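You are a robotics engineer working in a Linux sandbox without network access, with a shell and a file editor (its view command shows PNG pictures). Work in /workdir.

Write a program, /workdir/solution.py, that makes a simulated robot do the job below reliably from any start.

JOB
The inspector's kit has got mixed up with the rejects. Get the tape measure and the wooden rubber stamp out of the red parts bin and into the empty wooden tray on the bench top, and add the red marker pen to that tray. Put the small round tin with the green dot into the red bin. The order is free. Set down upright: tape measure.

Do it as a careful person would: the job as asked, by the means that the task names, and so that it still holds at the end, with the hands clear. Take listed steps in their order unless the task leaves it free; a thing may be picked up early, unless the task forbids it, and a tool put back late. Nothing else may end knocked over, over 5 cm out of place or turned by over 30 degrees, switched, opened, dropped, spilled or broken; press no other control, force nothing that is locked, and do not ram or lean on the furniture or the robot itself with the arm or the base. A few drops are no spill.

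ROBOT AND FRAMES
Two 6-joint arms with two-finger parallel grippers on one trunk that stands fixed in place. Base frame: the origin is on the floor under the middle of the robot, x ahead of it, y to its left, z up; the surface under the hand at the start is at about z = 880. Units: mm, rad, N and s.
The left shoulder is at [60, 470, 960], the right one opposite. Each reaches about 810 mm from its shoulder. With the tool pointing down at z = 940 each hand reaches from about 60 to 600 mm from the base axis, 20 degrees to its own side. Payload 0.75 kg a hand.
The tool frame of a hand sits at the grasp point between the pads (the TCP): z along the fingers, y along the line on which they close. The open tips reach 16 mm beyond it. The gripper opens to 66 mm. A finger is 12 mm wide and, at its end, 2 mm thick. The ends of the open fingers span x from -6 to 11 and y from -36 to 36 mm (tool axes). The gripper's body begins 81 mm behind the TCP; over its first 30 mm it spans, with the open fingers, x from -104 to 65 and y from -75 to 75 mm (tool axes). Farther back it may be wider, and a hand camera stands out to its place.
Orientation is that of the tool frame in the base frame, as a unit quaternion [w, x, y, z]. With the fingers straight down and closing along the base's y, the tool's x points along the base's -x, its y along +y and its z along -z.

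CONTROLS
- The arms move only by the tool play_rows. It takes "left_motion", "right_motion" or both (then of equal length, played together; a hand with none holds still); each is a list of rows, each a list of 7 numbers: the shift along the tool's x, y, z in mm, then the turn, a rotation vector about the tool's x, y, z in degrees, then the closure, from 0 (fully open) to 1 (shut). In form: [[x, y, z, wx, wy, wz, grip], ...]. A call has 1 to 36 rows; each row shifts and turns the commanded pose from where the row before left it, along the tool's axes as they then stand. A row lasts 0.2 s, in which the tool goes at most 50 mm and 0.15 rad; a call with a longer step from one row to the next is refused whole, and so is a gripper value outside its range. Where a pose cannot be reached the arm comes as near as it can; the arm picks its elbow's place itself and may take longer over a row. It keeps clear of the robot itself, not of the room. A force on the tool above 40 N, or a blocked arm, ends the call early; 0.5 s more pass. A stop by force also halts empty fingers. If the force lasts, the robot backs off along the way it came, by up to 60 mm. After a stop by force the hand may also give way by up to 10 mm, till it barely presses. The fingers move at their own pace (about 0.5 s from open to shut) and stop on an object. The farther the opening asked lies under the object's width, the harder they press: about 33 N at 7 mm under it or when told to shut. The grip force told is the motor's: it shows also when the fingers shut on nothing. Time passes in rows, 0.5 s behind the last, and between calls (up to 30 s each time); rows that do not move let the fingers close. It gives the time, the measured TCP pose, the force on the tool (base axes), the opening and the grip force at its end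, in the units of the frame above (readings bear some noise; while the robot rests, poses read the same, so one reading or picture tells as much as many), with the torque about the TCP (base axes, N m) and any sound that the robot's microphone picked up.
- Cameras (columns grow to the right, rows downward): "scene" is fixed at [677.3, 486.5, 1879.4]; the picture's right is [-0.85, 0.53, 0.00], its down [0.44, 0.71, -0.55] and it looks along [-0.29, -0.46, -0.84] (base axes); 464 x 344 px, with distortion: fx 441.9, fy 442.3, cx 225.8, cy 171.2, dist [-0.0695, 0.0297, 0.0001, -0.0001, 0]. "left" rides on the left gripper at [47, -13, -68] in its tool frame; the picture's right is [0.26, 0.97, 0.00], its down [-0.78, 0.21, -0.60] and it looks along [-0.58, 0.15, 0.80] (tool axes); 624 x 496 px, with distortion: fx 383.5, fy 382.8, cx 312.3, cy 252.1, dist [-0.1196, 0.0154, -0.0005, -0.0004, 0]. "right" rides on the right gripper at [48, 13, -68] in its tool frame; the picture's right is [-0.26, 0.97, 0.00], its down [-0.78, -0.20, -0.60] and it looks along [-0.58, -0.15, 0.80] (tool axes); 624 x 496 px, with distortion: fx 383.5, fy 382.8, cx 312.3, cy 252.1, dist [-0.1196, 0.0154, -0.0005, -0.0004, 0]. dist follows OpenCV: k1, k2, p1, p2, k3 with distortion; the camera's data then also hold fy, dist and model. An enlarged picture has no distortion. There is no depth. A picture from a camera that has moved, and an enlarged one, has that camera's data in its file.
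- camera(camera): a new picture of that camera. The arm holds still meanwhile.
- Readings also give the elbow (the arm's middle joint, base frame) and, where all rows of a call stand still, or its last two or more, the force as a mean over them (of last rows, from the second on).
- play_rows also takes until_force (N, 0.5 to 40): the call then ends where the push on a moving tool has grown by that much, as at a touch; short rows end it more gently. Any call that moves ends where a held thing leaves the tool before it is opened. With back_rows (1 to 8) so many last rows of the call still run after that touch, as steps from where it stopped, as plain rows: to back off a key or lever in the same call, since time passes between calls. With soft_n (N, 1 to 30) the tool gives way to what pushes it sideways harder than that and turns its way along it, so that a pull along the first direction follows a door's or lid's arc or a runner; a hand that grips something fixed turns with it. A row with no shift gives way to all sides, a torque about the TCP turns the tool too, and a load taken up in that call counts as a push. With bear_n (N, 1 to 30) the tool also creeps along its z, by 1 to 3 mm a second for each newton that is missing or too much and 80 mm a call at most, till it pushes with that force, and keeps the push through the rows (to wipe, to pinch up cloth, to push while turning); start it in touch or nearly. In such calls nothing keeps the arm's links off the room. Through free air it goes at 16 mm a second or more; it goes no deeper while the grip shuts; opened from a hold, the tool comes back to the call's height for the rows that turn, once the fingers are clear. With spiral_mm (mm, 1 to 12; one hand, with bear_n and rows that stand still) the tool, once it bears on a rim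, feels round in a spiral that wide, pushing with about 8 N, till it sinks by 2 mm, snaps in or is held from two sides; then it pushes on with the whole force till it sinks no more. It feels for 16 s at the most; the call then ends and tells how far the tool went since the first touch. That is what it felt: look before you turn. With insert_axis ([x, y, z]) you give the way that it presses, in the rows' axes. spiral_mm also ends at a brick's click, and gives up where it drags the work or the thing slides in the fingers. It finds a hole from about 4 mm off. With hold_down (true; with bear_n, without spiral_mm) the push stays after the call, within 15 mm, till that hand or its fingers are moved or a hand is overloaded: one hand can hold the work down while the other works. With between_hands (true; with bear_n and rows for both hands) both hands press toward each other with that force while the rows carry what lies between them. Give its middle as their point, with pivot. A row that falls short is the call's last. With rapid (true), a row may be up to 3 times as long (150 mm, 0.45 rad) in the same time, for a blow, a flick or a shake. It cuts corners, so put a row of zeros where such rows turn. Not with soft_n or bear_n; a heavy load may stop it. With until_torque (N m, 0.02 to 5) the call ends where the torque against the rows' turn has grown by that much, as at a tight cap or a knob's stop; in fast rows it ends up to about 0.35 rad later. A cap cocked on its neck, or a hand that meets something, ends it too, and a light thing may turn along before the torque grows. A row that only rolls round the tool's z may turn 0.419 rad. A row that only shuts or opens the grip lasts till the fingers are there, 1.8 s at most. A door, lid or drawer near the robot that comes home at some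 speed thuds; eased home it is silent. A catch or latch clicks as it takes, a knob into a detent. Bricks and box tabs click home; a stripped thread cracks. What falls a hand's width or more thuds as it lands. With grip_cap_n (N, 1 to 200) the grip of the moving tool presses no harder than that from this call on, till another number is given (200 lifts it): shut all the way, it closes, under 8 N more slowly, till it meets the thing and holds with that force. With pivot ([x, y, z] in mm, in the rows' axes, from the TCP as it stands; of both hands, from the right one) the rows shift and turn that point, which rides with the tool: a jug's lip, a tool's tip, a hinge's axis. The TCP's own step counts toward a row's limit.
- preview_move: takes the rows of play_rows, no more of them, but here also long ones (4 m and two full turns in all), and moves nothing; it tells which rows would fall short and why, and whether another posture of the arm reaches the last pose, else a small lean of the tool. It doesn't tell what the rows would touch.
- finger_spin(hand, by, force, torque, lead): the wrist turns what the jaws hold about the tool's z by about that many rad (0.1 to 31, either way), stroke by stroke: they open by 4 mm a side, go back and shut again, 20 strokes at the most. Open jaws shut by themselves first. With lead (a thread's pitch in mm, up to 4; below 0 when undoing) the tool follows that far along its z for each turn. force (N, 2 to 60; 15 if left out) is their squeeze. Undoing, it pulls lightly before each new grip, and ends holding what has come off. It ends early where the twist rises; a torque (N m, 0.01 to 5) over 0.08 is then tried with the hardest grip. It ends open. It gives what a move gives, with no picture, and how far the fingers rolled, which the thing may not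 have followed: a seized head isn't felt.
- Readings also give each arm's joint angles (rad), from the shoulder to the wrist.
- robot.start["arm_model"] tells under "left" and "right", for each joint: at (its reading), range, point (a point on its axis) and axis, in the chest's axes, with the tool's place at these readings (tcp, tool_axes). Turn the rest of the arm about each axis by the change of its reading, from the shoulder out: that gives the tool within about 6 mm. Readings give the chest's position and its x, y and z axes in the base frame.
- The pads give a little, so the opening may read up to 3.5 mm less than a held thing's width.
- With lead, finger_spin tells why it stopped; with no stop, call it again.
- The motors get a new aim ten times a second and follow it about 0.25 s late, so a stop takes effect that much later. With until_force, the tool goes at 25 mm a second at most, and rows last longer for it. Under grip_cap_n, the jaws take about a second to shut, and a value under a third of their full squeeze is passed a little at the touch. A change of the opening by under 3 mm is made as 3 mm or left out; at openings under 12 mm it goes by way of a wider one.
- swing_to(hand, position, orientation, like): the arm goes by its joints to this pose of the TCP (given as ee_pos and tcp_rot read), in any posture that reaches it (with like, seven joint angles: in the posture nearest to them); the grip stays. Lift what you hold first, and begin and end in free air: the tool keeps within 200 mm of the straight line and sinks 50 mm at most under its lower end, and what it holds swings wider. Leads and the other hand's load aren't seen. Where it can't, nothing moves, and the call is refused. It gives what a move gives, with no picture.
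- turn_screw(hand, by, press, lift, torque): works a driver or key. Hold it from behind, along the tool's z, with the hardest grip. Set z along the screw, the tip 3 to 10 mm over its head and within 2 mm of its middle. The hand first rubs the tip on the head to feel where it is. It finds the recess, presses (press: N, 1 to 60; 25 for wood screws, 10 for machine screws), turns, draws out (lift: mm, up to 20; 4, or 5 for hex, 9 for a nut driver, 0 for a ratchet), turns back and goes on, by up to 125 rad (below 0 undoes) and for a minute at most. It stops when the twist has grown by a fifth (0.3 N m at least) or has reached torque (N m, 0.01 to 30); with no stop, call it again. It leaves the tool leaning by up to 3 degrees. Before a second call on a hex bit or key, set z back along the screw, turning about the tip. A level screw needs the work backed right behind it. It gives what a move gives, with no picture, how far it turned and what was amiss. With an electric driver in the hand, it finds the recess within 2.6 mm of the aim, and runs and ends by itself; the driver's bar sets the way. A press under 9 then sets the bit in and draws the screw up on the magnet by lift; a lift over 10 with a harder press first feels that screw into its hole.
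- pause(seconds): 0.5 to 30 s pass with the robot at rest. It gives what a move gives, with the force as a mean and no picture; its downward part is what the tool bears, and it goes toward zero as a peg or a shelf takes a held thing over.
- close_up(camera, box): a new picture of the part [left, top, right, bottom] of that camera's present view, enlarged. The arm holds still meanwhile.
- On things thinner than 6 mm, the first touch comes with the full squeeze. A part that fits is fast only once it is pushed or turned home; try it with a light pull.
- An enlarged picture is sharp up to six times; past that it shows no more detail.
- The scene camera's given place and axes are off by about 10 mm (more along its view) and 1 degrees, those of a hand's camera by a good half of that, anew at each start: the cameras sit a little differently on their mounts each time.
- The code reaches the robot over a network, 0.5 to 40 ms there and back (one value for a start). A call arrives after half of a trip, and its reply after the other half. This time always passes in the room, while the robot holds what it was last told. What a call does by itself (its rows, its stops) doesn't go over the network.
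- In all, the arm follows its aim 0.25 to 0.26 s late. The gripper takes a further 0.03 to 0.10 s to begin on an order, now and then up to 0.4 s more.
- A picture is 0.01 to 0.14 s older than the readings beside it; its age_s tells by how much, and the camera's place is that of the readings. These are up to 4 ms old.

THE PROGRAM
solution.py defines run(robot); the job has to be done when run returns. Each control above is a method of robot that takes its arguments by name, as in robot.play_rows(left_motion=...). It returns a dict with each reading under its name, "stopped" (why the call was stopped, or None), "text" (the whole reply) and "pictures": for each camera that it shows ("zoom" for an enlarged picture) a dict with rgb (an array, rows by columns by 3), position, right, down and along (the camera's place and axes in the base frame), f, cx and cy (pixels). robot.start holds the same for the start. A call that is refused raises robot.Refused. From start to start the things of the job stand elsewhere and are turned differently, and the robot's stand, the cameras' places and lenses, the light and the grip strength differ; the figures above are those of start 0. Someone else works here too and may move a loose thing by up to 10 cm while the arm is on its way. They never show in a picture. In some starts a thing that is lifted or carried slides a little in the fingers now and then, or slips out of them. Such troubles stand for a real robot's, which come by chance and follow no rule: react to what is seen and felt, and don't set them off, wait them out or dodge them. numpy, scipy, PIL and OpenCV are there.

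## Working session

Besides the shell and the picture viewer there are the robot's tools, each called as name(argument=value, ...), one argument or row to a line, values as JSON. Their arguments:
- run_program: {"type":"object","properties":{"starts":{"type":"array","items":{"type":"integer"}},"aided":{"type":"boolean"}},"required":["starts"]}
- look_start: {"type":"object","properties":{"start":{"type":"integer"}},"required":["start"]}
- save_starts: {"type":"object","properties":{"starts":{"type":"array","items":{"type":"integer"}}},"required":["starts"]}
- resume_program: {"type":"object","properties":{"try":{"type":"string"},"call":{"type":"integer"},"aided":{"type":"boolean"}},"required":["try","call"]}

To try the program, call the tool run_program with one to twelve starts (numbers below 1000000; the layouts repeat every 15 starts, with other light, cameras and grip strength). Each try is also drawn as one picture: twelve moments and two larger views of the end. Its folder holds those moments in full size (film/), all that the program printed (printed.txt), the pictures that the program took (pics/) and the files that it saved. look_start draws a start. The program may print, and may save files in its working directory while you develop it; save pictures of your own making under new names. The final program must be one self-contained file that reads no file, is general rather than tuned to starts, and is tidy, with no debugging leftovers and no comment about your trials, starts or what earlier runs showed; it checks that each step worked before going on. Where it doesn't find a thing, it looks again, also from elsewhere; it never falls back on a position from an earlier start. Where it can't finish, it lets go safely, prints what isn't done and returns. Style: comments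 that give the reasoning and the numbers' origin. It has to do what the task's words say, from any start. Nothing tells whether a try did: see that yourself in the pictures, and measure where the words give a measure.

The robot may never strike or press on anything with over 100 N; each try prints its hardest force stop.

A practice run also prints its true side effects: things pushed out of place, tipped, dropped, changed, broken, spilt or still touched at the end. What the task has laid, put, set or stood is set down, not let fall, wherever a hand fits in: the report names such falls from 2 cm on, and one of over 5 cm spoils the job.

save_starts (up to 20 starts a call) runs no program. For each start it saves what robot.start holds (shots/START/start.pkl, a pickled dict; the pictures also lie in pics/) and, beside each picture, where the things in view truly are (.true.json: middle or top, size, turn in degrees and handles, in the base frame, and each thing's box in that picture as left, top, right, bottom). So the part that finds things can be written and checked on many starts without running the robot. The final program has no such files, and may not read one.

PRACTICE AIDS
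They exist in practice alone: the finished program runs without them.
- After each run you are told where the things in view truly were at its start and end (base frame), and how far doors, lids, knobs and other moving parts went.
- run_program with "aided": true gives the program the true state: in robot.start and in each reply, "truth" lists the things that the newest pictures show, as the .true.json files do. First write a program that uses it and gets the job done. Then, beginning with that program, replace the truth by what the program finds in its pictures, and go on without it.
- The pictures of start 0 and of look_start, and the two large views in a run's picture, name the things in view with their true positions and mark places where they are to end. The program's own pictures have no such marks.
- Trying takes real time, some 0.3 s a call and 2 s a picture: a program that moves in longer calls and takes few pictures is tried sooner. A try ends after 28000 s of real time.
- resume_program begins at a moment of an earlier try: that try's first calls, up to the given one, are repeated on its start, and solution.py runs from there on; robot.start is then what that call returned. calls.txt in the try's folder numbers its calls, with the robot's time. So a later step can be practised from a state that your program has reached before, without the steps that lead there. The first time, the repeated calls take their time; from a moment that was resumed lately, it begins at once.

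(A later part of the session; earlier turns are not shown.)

run_program(
  starts=[340,341,342,343,344,345,346,347,348,349],
)

```text
start 340: the program ran to its end; ended at 403 s after 208 calls; force stops 0; side effects: none; picture: runs/055_start340/film.png
truly, at the start (base frame, mm): tape measure middle [380.0, 70.0, 917.0], turned -90.0 degrees; wooden tray top [420.0, -130.0, 884.0], turned -90.0 degrees; rubber stamp middle [465.0, 70.0, 923.0], turned -90.0 degrees; marker pen middle [363.0, -269.0, 889.0], turned -179.0 degrees; green-dot desiccant tin middle [369.0, 200.0, 887.0], turned -163.0 degrees; reject bin top [420.0, 70.0, 884.0], turned -90.0 degrees; empty wooden tray middle [420.0, -130.0, 893.0], turned -90.0 degrees; bench scale tare button middle [561.0, 370.0, 944.0], slid to -0.0 (shut 0.0, open 2.0); reject bin middle [420.0, 70.0, 942.0], turned -90.0 degrees; metal frame middle [700.0, -300.0, 1045.0], turned -90.0 degrees; brass cartridge middle [592.0, -300.0, 897.0], turned 3.0 degrees; brass cartridge middle [614.0, -300.0, 897.0], turned 3.0 degrees; left bench drawer middle [399.0, 450.0, 752.0], slid to 0.0 (shut 0.0, open 360.0)
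truly, at the end (base frame, mm): tape measure middle [358.0, -105.0, 922.0], turned -16.0 degrees; wooden tray top [420.0, -130.0, 884.0], turned -90.0 degrees; rubber stamp middle [453.0, -97.0, 928.0], turned -2.0 degrees; marker pen middle [417.0, -151.0, 898.0], turned -179.0 degrees; green-dot desiccant tin middle [426.0, 44.0, 891.0], turned -178.0 degrees; reject bin top [420.0, 70.0, 884.0], turned -90.0 degrees; bench scale tare button middle [561.0, 370.0, 944.0], slid to -0.0 (shut 0.0, open 2.0); brass cartridge middle [592.0, -560.0, 893.0], turned 3.0 degrees; brass cartridge middle [592.0, -300.0, 897.0], turned 3.0 degrees; brass cartridge middle [614.0, -560.0, 893.0], turned 3.0 degrees; left bench drawer middle [399.0, 450.0, 752.0], slid to 0.0 (shut 0.0, open 360.0); right bench drawer middle [399.0, -450.0, 752.0], slid to 0.0 (shut 0.0, open 360.0); metal frame middle [700.0, -300.0, 1045.0], turned -90.0 degrees; brass cartridge middle [614.0, -300.0, 897.0], turned 3.0 degrees; brass cartridge middle [635.0, -560.0, 893.0], turned 3.0 degrees; brass cartridge middle [635.0, -300.0, 897.0], turned 3.0 degrees
truly, parts that move: bench scale tare button slides from 0 (shut) to 2 (open) mm: -0 at the start, -0 to -0 on the way, -0 at the end; left bench drawer slides from 0 (shut) to 360 (open) mm: 0 at the start, 0 to 0 on the way, 0 at the end; right bench drawer slides from 0 (shut) to 360 (open) mm: 0 at the start, 0 to 0 on the way, 0 at the end

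start 341: the program ran to its end; ended at 398 s after 220 calls; force stops 5, the hardest at 40 N; side effects: none; picture: runs/055_start341/film.png
truly, at the start (base frame, mm): tape measure middle [380.0, 70.0, 917.0], turned -90.0 degrees; wooden tray top [351.0, -192.0, 884.0], turned 146.0 degrees; rubber stamp middle [465.0, 70.0, 923.0], turned -90.0 degrees; marker pen middle [457.0, -427.0, 889.0], turned 97.0 degrees; green-dot desiccant tin middle [446.0, 283.0, 887.0], turned -27.0 degrees; empty wooden tray middle [351.0, -192.0, 893.0], turned 146.0 degrees; bench scale tare button middle [562.0, 370.0, 944.0], slid to -0.0 (shut 0.0, open 2.0); reject bin middle [420.0, 70.0, 942.0], turned -90.0 degrees; metal frame middle [700.0, -300.0, 1045.0], turned -90.0 degrees; brass cartridge middle [592.0, -300.0, 897.0], turned 3.0 degrees; brass cartridge middle [614.0, -300.0, 897.0], turned 3.0 degrees; left bench drawer middle [399.0, 450.0, 752.0], slid to 0.0 (shut 0.0, open 360.0)
truly, at the end (base frame, mm): tape measure middle [363.0, -133.0, 922.0], turned -123.0 degrees; wooden tray top [351.0, -192.0, 884.0], turned 146.0 degrees; rubber stamp middle [308.0, -200.0, 928.0], turned -125.0 degrees; marker pen middle [376.0, -198.0, 898.0], turned -124.0 degrees; green-dot desiccant tin middle [412.0, 51.0, 891.0], turned -88.0 degrees; reject bin top [420.0, 70.0, 884.0], turned -90.0 degrees; bench scale tare button middle [562.0, 370.0, 944.0], slid to -0.0 (shut 0.0, open 2.0); empty wooden tray middle [351.0, -192.0, 893.0], turned 146.0 degrees; brass cartridge middle [592.0, -300.0, 897.0], turned 3.0 degrees; brass cartridge middle [592.0, -560.0, 893.0], turned 3.0 degrees; brass cartridge middle [613.0, -560.0, 893.0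], turned 3.0 degrees; right bench drawer middle [399.0, -450.0, 752.0], slid to 0.0 (shut 0.0, open 360.0); left bench drawer middle [399.0, 450.0, 752.0], slid to 0.0 (shut 0.0, open 360.0); metal frame middle [700.0, -300.0, 1045.0], turned -90.0 degrees; brass cartridge middle [614.0, -300.0, 897.0], turned 3.0 degrees; brass cartridge middle [635.0, -300.0, 897.0], turned 3.0 degrees
truly, parts that move: bench scale tare button slides from 0 (shut) to 2 (open) mm: -0 at the start, -0 to -0 on the way, -0 at the end; left bench drawer slides from 0 (shut) to 360 (open) mm: 0 at the start, 0 to 0 on the way, 0 at the end; right bench drawer slides from 0 (shut) to 360 (open) mm: 0 at the start, 0 to 0 on the way, 0 at the end

start 342: the program ran to its end; ended at 362 s after 177 calls; force stops 2, the hardest at 40 N; side effects: none; picture: runs/055_start342/film.png
truly, at the start (base frame, mm): tape measure middle [380.0, 70.0, 917.0], turned -90.0 degrees; wooden tray top [405.0, -110.0, 884.0], turned 92.0 degrees; rubber stamp middle [465.0, 70.0, 923.0], turned -90.0 degrees; marker pen middle [299.0, -297.0, 889.0], turned -109.0 degrees; green-dot desiccant tin middle [438.0, 367.0, 887.0], turned 128.0 degrees; reject bin top [420.0, 70.0, 884.0], turned -90.0 degrees; empty wooden tray middle [405.0, -110.0, 893.0], turned 92.0 degrees; bench scale tare button middle [562.0, 370.0, 944.0], slid to -0.0 (shut 0.0, open 2.0); reject bin middle [420.0, 70.0, 942.0], turned -90.0 degrees; left bench drawer middle [399.0, 450.0, 752.0], slid to 0.0 (shut 0.0, open 360.0)
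truly, at the end (base frame, mm): tape measure middle [415.0, -82.0, 922.0], turned -163.0 degrees; wooden tray top [404.0, -108.0, 884.0], turned 91.0 degrees; rubber stamp middle [336.0, -80.0, 928.0], turned 167.0 degrees; marker pen middle [398.0, -129.0, 898.0], turned -179.0 degrees; green-dot desiccant tin middle [427.0, 41.0, 891.0], turned 14.0 degrees; reject bin top [420.0, 70.0, 884.0], turned -90.0 degrees; bench scale tare button middle [562.0, 370.0, 944.0], slid to -0.0 (shut 0.0, open 2.0); brass cartridge middle [592.0, -300.0, 897.0], turned 3.0 degrees; brass cartridge middle [592.0, -560.0, 893.0], turned 3.0 degrees; brass cartridge middle [613.0, -560.0, 893.0], turned 3.0 degrees; left bench drawer middle [399.0, 450.0, 752.0], slid to 0.0 (shut 0.0, open 360.0); right bench drawer middle [399.0, -450.0, 752.0], slid to 0.0 (shut 0.0, open 360.0); metal frame middle [700.0, -300.0, 1045.0], turned -90.0 degrees; brass cartridge middle [614.0, -300.0, 897.0], turned 3.0 degrees; brass cartridge middle [635.0, -300.0, 897.0], turned 3.0 degrees; brass cartridge middle [635.0, -560.0, 893.0], turned 3.0 degrees
truly, parts that move: bench scale tare button slides from 0 (shut) to 2 (open) mm: -0 at the start, -0 to -0 on the way, -0 at the end; left bench drawer slides from 0 (shut) to 360 (open) mm: 0 at the start, 0 to 0 on the way, 0 at the end; right bench drawer slides from 0 (shut) to 360 (open) mm: 0 at the start, 0 to 0 on the way, 0 at the end
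the tin slipped out of the fingers
the fingers missed the tin

start 343: the program ran to its end; ended at 262 s after 141 calls; force stops 0; side effects: none; picture: runs/055_start343/film.png
truly, at the start (base frame, mm): tape measure middle [380.0, 120.0, 917.0], turned -90.0 degrees; wooden tray top [389.0, -76.0, 884.0], turned 84.0 degrees; rubber stamp middle [465.0, 120.0, 923.0], turned -90.0 degrees; marker pen middle [416.0, -222.0, 889.0], turned -26.0 degrees; green-dot desiccant tin middle [471.0, 260.0, 887.0], turned -11.0 degrees; reject bin top [420.0, 120.0, 884.0], turned -90.0 degrees; bench scale tare button middle [561.0, 420.0, 944.0], slid to -0.0 (shut 0.0, open 2.0); brass cartridge middle [592.0, -510.0, 893.0], turned 3.0 degrees; brass cartridge middle [614.0, -510.0, 893.0], turned 3.0 degrees; left bench drawer middle [399.0, 500.0, 752.0], slid to 0.0 (shut 0.0, open 360.0); right bench drawer middle [399.0, -400.0, 752.0], slid to 0.0 (shut 0.0, open 360.0); brass cartridge middle [635.0, -510.0, 893.0], turned 3.0 degrees; brass cartridge middle [592.0, -250.0, 897.0], turned 3.0 degrees; reject bin middle [420.0, 120.0, 942.0], turned -90.0 degrees; brass cartridge middle [657.0, -510.0, 893.0], turned 3.0 degrees
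truly, at the end (base frame, mm): tape measure middle [321.0, -46.0, 922.0], turned 173.0 degrees; wooden tray top [389.0, -76.0, 884.0], turned 84.0 degrees; rubber stamp middle [411.0, -39.0, 928.0], turned 175.0 degrees; marker pen middle [385.0, -100.0, 898.0], turned -6.0 degrees; green-dot desiccant tin middle [413.0, 90.0, 891.0], turned -85.0 degrees; reject bin top [418.0, 120.0, 884.0], turned -90.0 degrees; bench scale tare button middle [561.0, 420.0, 944.0], slid to -0.0 (shut 0.0, open 2.0); brass cartridge middle [592.0, -510.0, 893.0], turned 3.0 degrees; reject bin middle [418.0, 120.0, 942.0], turned -90.0 degrees; brass cartridge middle [614.0, -510.0, 893.0], turned 3.0 degrees; right bench drawer middle [399.0, -400.0, 752.0], slid to 0.0 (shut 0.0, open 360.0); left bench drawer middle [399.0, 500.0, 752.0], slid to 0.0 (shut 0.0, open 360.0); brass cartridge middle [592.0, -250.0, 897.0], turned 3.0 degrees; brass cartridge middle [635.0, -510.0, 893.0], turned 3.0 degrees; brass cartridge middle [657.0, -510.0, 893.0], turned 3.0 degrees; metal frame middle [700.0, -250.0, 1045.0], turned -90.0 degrees
truly, parts that move: bench scale tare button slides from 0 (shut) to 2 (open) mm: -0 at the start, -0 to -0 on the way, -0 at the end; left bench drawer slides from 0 (shut) to 360 (open) mm: 0 at the start, 0 to 0 on the way, 0 at the end; right bench drawer slides from 0 (shut) to 360 (open) mm: 0 at the start, 0 to 0 on the way, 0 at the end

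start 344: the program ran to its end; ended at 382 s after 209 calls; force stops 0; side effects: none; picture: runs/055_start344/film.png
truly, at the start (base frame, mm): tape measure middle [380.0, 70.0, 917.0], turned -90.0 degrees; wooden tray top [377.0, -188.0, 884.0], turned -68.0 degrees; rubber stamp middle [465.0, 70.0, 923.0], turned -90.0 degrees; marker pen middle [314.0, -380.0, 889.0], turned 32.0 degrees; green-dot desiccant tin middle [343.0, 364.0, 887.0], turned -27.0 degrees; empty wooden tray middle [377.0, -188.0, 893.0], turned -68.0 degrees; bench scale tare button middle [562.0, 370.0, 944.0], slid to -0.0 (shut 0.0, open 2.0); reject bin middle [420.0, 70.0, 942.0], turned -90.0 degrees; left bench drawer middle [399.0, 450.0, 752.0], slid to 0.0 (shut 0.0, open 360.0)
truly, at the end (base frame, mm): tape measure middle [444.0, -146.0, 922.0], turned -40.0 degrees; wooden tray top [377.0, -188.0, 884.0], turned -68.0 degrees; rubber stamp middle [310.0, -199.0, 928.0], turned -145.0 degrees; marker pen middle [384.0, -212.0, 898.0], turned 22.0 degrees; green-dot desiccant tin middle [426.0, 56.0, 891.0], turned -42.0 degrees; reject bin top [420.0, 70.0, 884.0], turned -90.0 degrees; bench scale tare button middle [562.0, 370.0, 944.0], slid to -0.0 (shut 0.0, open 2.0); empty wooden tray middle [377.0, -188.0, 893.0], turned -68.0 degrees; brass cartridge middle [592.0, -560.0, 893.0], turned 3.0 degrees; brass cartridge middle [592.0, -300.0, 897.0], turned 3.0 degrees; brass cartridge middle [613.0, -560.0, 893.0], turned 3.0 degrees; right bench drawer middle [399.0, -450.0, 752.0], slid to 0.0 (shut 0.0, open 360.0); left bench drawer middle [399.0, 450.0, 752.0], slid to 0.0 (shut 0.0, open 360.0); metal frame middle [700.0, -300.0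, 1045.0], turned -90.0 degrees; brass cartridge middle [614.0, -300.0, 897.0], turned 3.0 degrees; brass cartridge middle [635.0, -560.0, 893.0], turned 3.0 degrees
truly, parts that move: bench scale tare button slides from 0 (shut) to 2 (open) mm: -0 at the start, -0 to -0 on the way, -0 at the end; left bench drawer slides from 0 (shut) to 360 (open) mm: 0 at the start, 0 to 0 on the way, 0 at the end; right bench drawer slides from 0 (shut) to 360 (open) mm: 0 at the start, 0 to 0 on the way, 0 at the end

start 345: the program ran to its end; ended at 352 s after 191 calls; force stops 1, the hardest at 40 N; side effects: none; picture: runs/055_start345/film.png
truly, at the start (base frame, mm): tape measure middle [380.0, 70.0, 917.0], turned -90.0 degrees; wooden tray top [449.0, -99.0, 884.0], turned 91.0 degrees; rubber stamp middle [465.0, 70.0, 923.0], turned -90.0 degrees; marker pen middle [453.0, -427.0, 889.0], turned 83.0 degrees; green-dot desiccant tin middle [296.0, 277.0, 887.0], turned -125.0 degrees; reject bin top [420.0, 70.0, 884.0], turned -90.0 degrees; empty wooden tray middle [449.0, -99.0, 893.0], turned 91.0 degrees; bench scale tare button middle [561.0, 370.0, 944.0], slid to -0.0 (shut 0.0, open 2.0); reject bin middle [420.0, 70.0, 942.0], turned -90.0 degrees; left bench drawer middle [399.0, 450.0, 752.0], slid to 0.0 (shut 0.0, open 360.0)
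truly, at the end (base frame, mm): tape measure middle [455.0, -64.0, 922.0], turned 1.0 degrees; wooden tray top [448.0, -98.0, 884.0], turned 91.0 degrees; rubber stamp middle [373.0, -80.0, 928.0], turned -176.0 degrees; marker pen middle [445.0, -119.0, 898.0], turned -180.0 degrees; green-dot desiccant tin middle [408.0, 49.0, 891.0], turned -126.0 degrees; reject bin top [416.0, 72.0, 884.0], turned -90.0 degrees; bench scale tare button middle [561.0, 370.0, 944.0], slid to -0.0 (shut 0.0, open 2.0); brass cartridge middle [592.0, -560.0, 893.0], turned 3.0 degrees; brass cartridge middle [592.0, -300.0, 897.0], turned 3.0 degrees; brass cartridge middle [614.0, -560.0, 893.0], turned 3.0 degrees; right bench drawer middle [399.0, -450.0, 752.0], slid to 0.0 (shut 0.0, open 360.0); metal frame middle [700.0, -300.0, 1045.0], turned -90.0 degrees; brass cartridge middle [614.0, -300.0, 897.0], turned 3.0 degrees; brass cartridge middle [635.0, -560.0, 893.0], turned 3.0 degrees; brass cartridge middle [635.0, -300.0, 897.0], turned 3.0 degrees; brass cartridge middle [657.0, -560.0, 893.0], turned 3.0 degrees
truly, parts that move: bench scale tare button slides from 0 (shut) to 2 (open) mm: -0 at the start, -0 to -0 on the way, -0 at the end; left bench drawer slides from 0 (shut) to 360 (open) mm: 0 at the start, 0 to 0 on the way, 0 at the end; right bench drawer slides from 0 (shut) to 360 (open) mm: 0 at the start, 0 to 0 on the way, 0 at the end

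start 346: the program ran to its end; ended at 320 s after 177 calls; force stops 0; side effects: none; picture: runs/055_start346/film.png
truly, at the start (base frame, mm): tape measure middle [430.0, 120.0, 917.0], turned -90.0 degrees; wooden tray top [399.0, -90.0, 884.0], turned 89.0 degrees; rubber stamp middle [515.0, 120.0, 923.0], turned -90.0 degrees; marker pen middle [409.0, -300.0, 889.0], turned 69.0 degrees; green-dot desiccant tin middle [434.0, 305.0, 887.0], turned -132.0 degrees; reject bin top [470.0, 120.0, 884.0], turned -90.0 degrees; reject bin middle [470.0, 120.0, 942.0], turned -90.0 degrees; empty wooden tray middle [399.0, -90.0, 893.0], turned 89.0 degrees; brass cartridge middle [642.0, -510.0, 893.0], turned 3.0 degrees; right bench drawer middle [449.0, -400.0, 752.0], slid to 0.0 (shut 0.0, open 360.0); brass cartridge middle [664.0, -510.0, 893.0], turned 3.0 degrees
truly, at the end (base frame, mm): tape measure middle [455.0, -69.0, 922.0], turned -16.0 degrees; wooden tray top [399.0, -90.0, 884.0], turned 89.0 degrees; rubber stamp middle [330.0, -54.0, 928.0], turned -165.0 degrees; marker pen middle [407.0, -115.0, 898.0], turned -1.0 degrees; green-dot desiccant tin middle [479.0, 134.0, 891.0], turned -45.0 degrees; reject bin top [470.0, 120.0, 884.0], turned -90.0 degrees; bench scale tare button middle [611.0, 420.0, 944.0], slid to -0.0 (shut 0.0, open 2.0); reject bin middle [470.0, 120.0, 942.0], turned -90.0 degrees; right bench drawer middle [449.0, -400.0, 752.0], slid to 0.0 (shut 0.0, open 360.0); brass cartridge middle [642.0, -510.0, 893.0], turned 3.0 degrees; left bench drawer middle [449.0, 500.0, 752.0], slid to 0.0 (shut 0.0, open 360.0); brass cartridge middle [664.0, -510.0, 893.0], turned 3.0 degrees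; brass cartridge middle [642.0, -250.0, 897.0], turned 3.0 degrees
truly, parts that move: right bench drawer slides from 0 (shut) to 360 (open) mm: 0 at the start, 0 to 0 on the way, 0 at the end; left bench drawer slides from 0 (shut) to 360 (open) mm: 0 at the start, 0 to 0 on the way, 0 at the end; bench scale tare button slides from 0 (shut) to 2 (open) mm: -0 at the start, -0 to -0 on the way, -0 at the end

start 347: the program ran to its end; ended at 345 s after 190 calls; force stops 2, the hardest at 40 N; side effects: none; picture: runs/055_start347/film.png
truly, at the start (base frame, mm): tape measure middle [380.0, 120.0, 917.0], turned -90.0 degrees; wooden tray top [395.0, -69.0, 884.0], turned 76.0 degrees; rubber stamp middle [465.0, 120.0, 923.0], turned -90.0 degrees; marker pen middle [305.0, -327.0, 889.0], turned -4.0 degrees; green-dot desiccant tin middle [329.0, 369.0, 887.0], turned -78.0 degrees; reject bin top [420.0, 120.0, 884.0], turned -90.0 degrees; reject bin middle [420.0, 120.0, 942.0], turned -90.0 degrees; empty wooden tray middle [395.0, -69.0, 893.0], turned 76.0 degrees; brass cartridge middle [592.0, -510.0, 893.0], turned 3.0 degrees; brass cartridge middle [614.0, -510.0, 893.0], turned 3.0 degrees; right bench drawer middle [399.0, -400.0, 752.0], slid to 0.0 (shut 0.0, open 360.0); brass cartridge middle [635.0, -510.0, 893.0], turned 3.0 degrees; brass cartridge middle [657.0, -510.0, 893.0], turned 3.0 degrees
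truly, at the end (base frame, mm): tape measure middle [422.0, -52.0, 922.0], turned 2.0 degrees; wooden tray top [395.0, -69.0, 884.0], turned 76.0 degrees; rubber stamp middle [333.0, -29.0, 928.0], turned 168.0 degrees; marker pen middle [386.0, -89.0, 898.0], turned -13.0 degrees; green-dot desiccant tin middle [419.0, 140.0, 891.0], turned 107.0 degrees; reject bin top [415.0, 123.0, 884.0], turned -90.0 degrees; bench scale tare button middle [561.0, 420.0, 944.0], slid to -0.0 (shut 0.0, open 2.0); brass cartridge middle [592.0, -510.0, 893.0], turned 3.0 degrees; brass cartridge middle [614.0, -510.0, 893.0], turned 3.0 degrees; reject bin middle [415.0, 123.0, 942.0], turned -90.0 degrees; left bench drawer middle [399.0, 500.0, 752.0], slid to 0.0 (shut 0.0, open 360.0); right bench drawer middle [399.0, -400.0, 752.0], slid to 0.0 (shut 0.0, open 360.0); brass cartridge middle [592.0, -250.0, 897.0], turned 3.0 degrees; brass cartridge middle [635.0, -510.0, 893.0], turned 3.0 degrees; brass cartridge middle [657.0, -510.0, 893.0], turned 3.0 degrees; metal frame middle [700.0, -250.0, 1045.0], turned -90.0 degrees
truly, parts that move: right bench drawer slides from 0 (shut) to 360 (open) mm: 0 at the start, 0 to 0 on the way, 0 at the end; bench scale tare button slides from 0 (shut) to 2 (open) mm: -0 at the start, -0 to -0 on the way, -0 at the end; left bench drawer slides from 0 (shut) to 360 (open) mm: 0 at the start, 0 to 0 on the way, 0 at the end

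start 348: the program ran to its end; ended at 408 s after 228 calls; force stops 1, the hardest at 40 N; side effects: none; picture: runs/055_start348/film.png
truly, at the start (base frame, mm): tape measure middle [380.0, 70.0, 917.0], turned -90.0 degrees; wooden tray top [420.0, -130.0, 884.0], turned -90.0 degrees; rubber stamp middle [465.0, 70.0, 923.0], turned -90.0 degrees; marker pen middle [496.0, -314.0, 889.0], turned -75.0 degrees; green-dot desiccant tin middle [304.0, 302.0, 887.0], turned -57.0 degrees; reject bin top [420.0, 70.0, 884.0], turned -90.0 degrees; empty wooden tray middle [420.0, -130.0, 893.0], turned -90.0 degrees; bench scale tare button middle [561.0, 370.0, 944.0], slid to -0.0 (shut 0.0, open 2.0); reject bin middle [420.0, 70.0, 942.0], turned -90.0 degrees
truly, at the end (base frame, mm): tape measure middle [405.0, -110.0, 922.0], turned -14.0 degrees; wooden tray top [420.0, -130.0, 884.0], turned -90.0 degrees; rubber stamp middle [331.0, -122.0, 928.0], turned -85.0 degrees; marker pen middle [427.0, -153.0, 898.0], turned 0.0 degrees; green-dot desiccant tin middle [411.0, 55.0, 891.0], turned -43.0 degrees; reject bin top [416.0, 72.0, 884.0], turned -90.0 degrees; bench scale tare button middle [561.0, 370.0, 944.0], slid to -0.0 (shut 0.0, open 2.0); brass cartridge middle [592.0, -300.0, 897.0], turned 3.0 degrees; brass cartridge middle [592.0, -560.0, 893.0], turned 3.0 degrees; brass cartridge middle [614.0, -560.0, 893.0], turned 3.0 degrees; metal frame middle [700.0, -300.0, 1045.0], turned -90.0 degrees; right bench drawer middle [399.0, -450.0, 752.0], slid to 0.0 (shut 0.0, open 360.0); brass cartridge middle [614.0, -300.0, 897.0], turned 3.0 degrees; brass cartridge middle [635.0, -300.0, 897.0], turned 3.0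 degrees; brass cartridge middle [635.0, -560.0, 893.0], turned 3.0 degrees; empty wooden tray middle [420.0, -130.0, 893.0], turned -90.0 degrees
truly, parts that move: bench scale tare button slides from 0 (shut) to 2 (open) mm: -0 at the start, -0 to -0 on the way, -0 at the end; right bench drawer slides from 0 (shut) to 360 (open) mm: 0 at the start, 0 to 0 on the way, 0 at the end; left bench drawer slides from 0 (shut) to 360 (open) mm: 0 at the start, 0 to 0 on the way, 0 at the end

start 349: the program ran to its end; ended at 340 s after 177 calls; force stops 0; side effects: none; picture: runs/055_start349/film.png
truly, at the start (base frame, mm): tape measure middle [380.0, 70.0, 917.0], turned -90.0 degrees; wooden tray top [409.0, -111.0, 884.0], turned 99.0 degrees; rubber stamp middle [465.0, 70.0, 923.0], turned -90.0 degrees; marker pen middle [432.0, -421.0, 889.0], turned 138.0 degrees; green-dot desiccant tin middle [342.0, 317.0, 887.0], turned 131.0 degrees; reject bin top [420.0, 70.0, 884.0], turned -90.0 degrees; bench scale tare button middle [561.0, 370.0, 944.0], slid to -0.0 (shut 0.0, open 2.0); brass cartridge middle [592.0, -560.0, 893.0], turned 3.0 degrees; brass cartridge middle [614.0, -560.0, 893.0], turned 3.0 degrees; right bench drawer middle [399.0, -450.0, 752.0], slid to 0.0 (shut 0.0, open 360.0); left bench drawer middle [399.0, 450.0, 752.0], slid to 0.0 (shut 0.0, open 360.0); brass cartridge middle [592.0, -300.0, 897.0], turned 3.0 degrees; metal frame middle [700.0, -300.0, 1045.0], turned -90.0 degrees; brass cartridge middle [635.0, -560.0, 893.0], turned 3.0 degrees; lot card middle [600.0, 640.0, 881.0], turned -90.0 degrees; brass cartridge middle [614.0, -300.0, 897.0], turned 3.0 degrees
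truly, at the end (base frame, mm): tape measure middle [327.0, -100.0, 922.0], turned -51.0 degrees; wooden tray top [410.0, -110.0, 884.0], turned 99.0 degrees; rubber stamp middle [414.0, -82.0, 928.0], turned -155.0 degrees; marker pen middle [422.0, -130.0, 898.0], turned -171.0 degrees; green-dot desiccant tin middle [415.0, 53.0, 891.0], turned 45.0 degrees; reject bin top [420.0, 70.0, 884.0], turned -90.0 degrees; bench scale tare button middle [561.0, 370.0, 944.0], slid to -0.0 (shut 0.0, open 2.0); brass cartridge middle [592.0, -300.0, 897.0], turned 3.0 degrees; brass cartridge middle [592.0, -560.0, 893.0], turned 3.0 degrees; brass cartridge middle [614.0, -560.0, 893.0], turned 3.0 degrees; left bench drawer middle [399.0, 450.0, 752.0], slid to 0.0 (shut 0.0, open 360.0); right bench drawer middle [399.0, -450.0, 752.0], slid to 0.0 (shut 0.0, open 360.0); metal frame middle [700.0, -300.0, 1045.0], turned -90.0 degrees; brass cartridge middle [614.0, -300.0, 897.0], turned 3.0 degrees; brass cartridge middle [635.0, -300.0, 897.0], turned 3.0 degrees; brass cartridge middle [635.0, -560.0, 893.0], turned 3.0 degrees
truly, parts that move: bench scale tare button slides from 0 (shut) to 2 (open) mm: -0 at the start, -0 to -0 on the way, -0 at the end; right bench drawer slides from 0 (shut) to 360 (open) mm: 0 at the start, 0 to 0 on the way, 0 at the end; left bench drawer slides from 0 (shut) to 360 (open) mm: 0 at the start, 0 to 0 on the way, 0 at the end
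```

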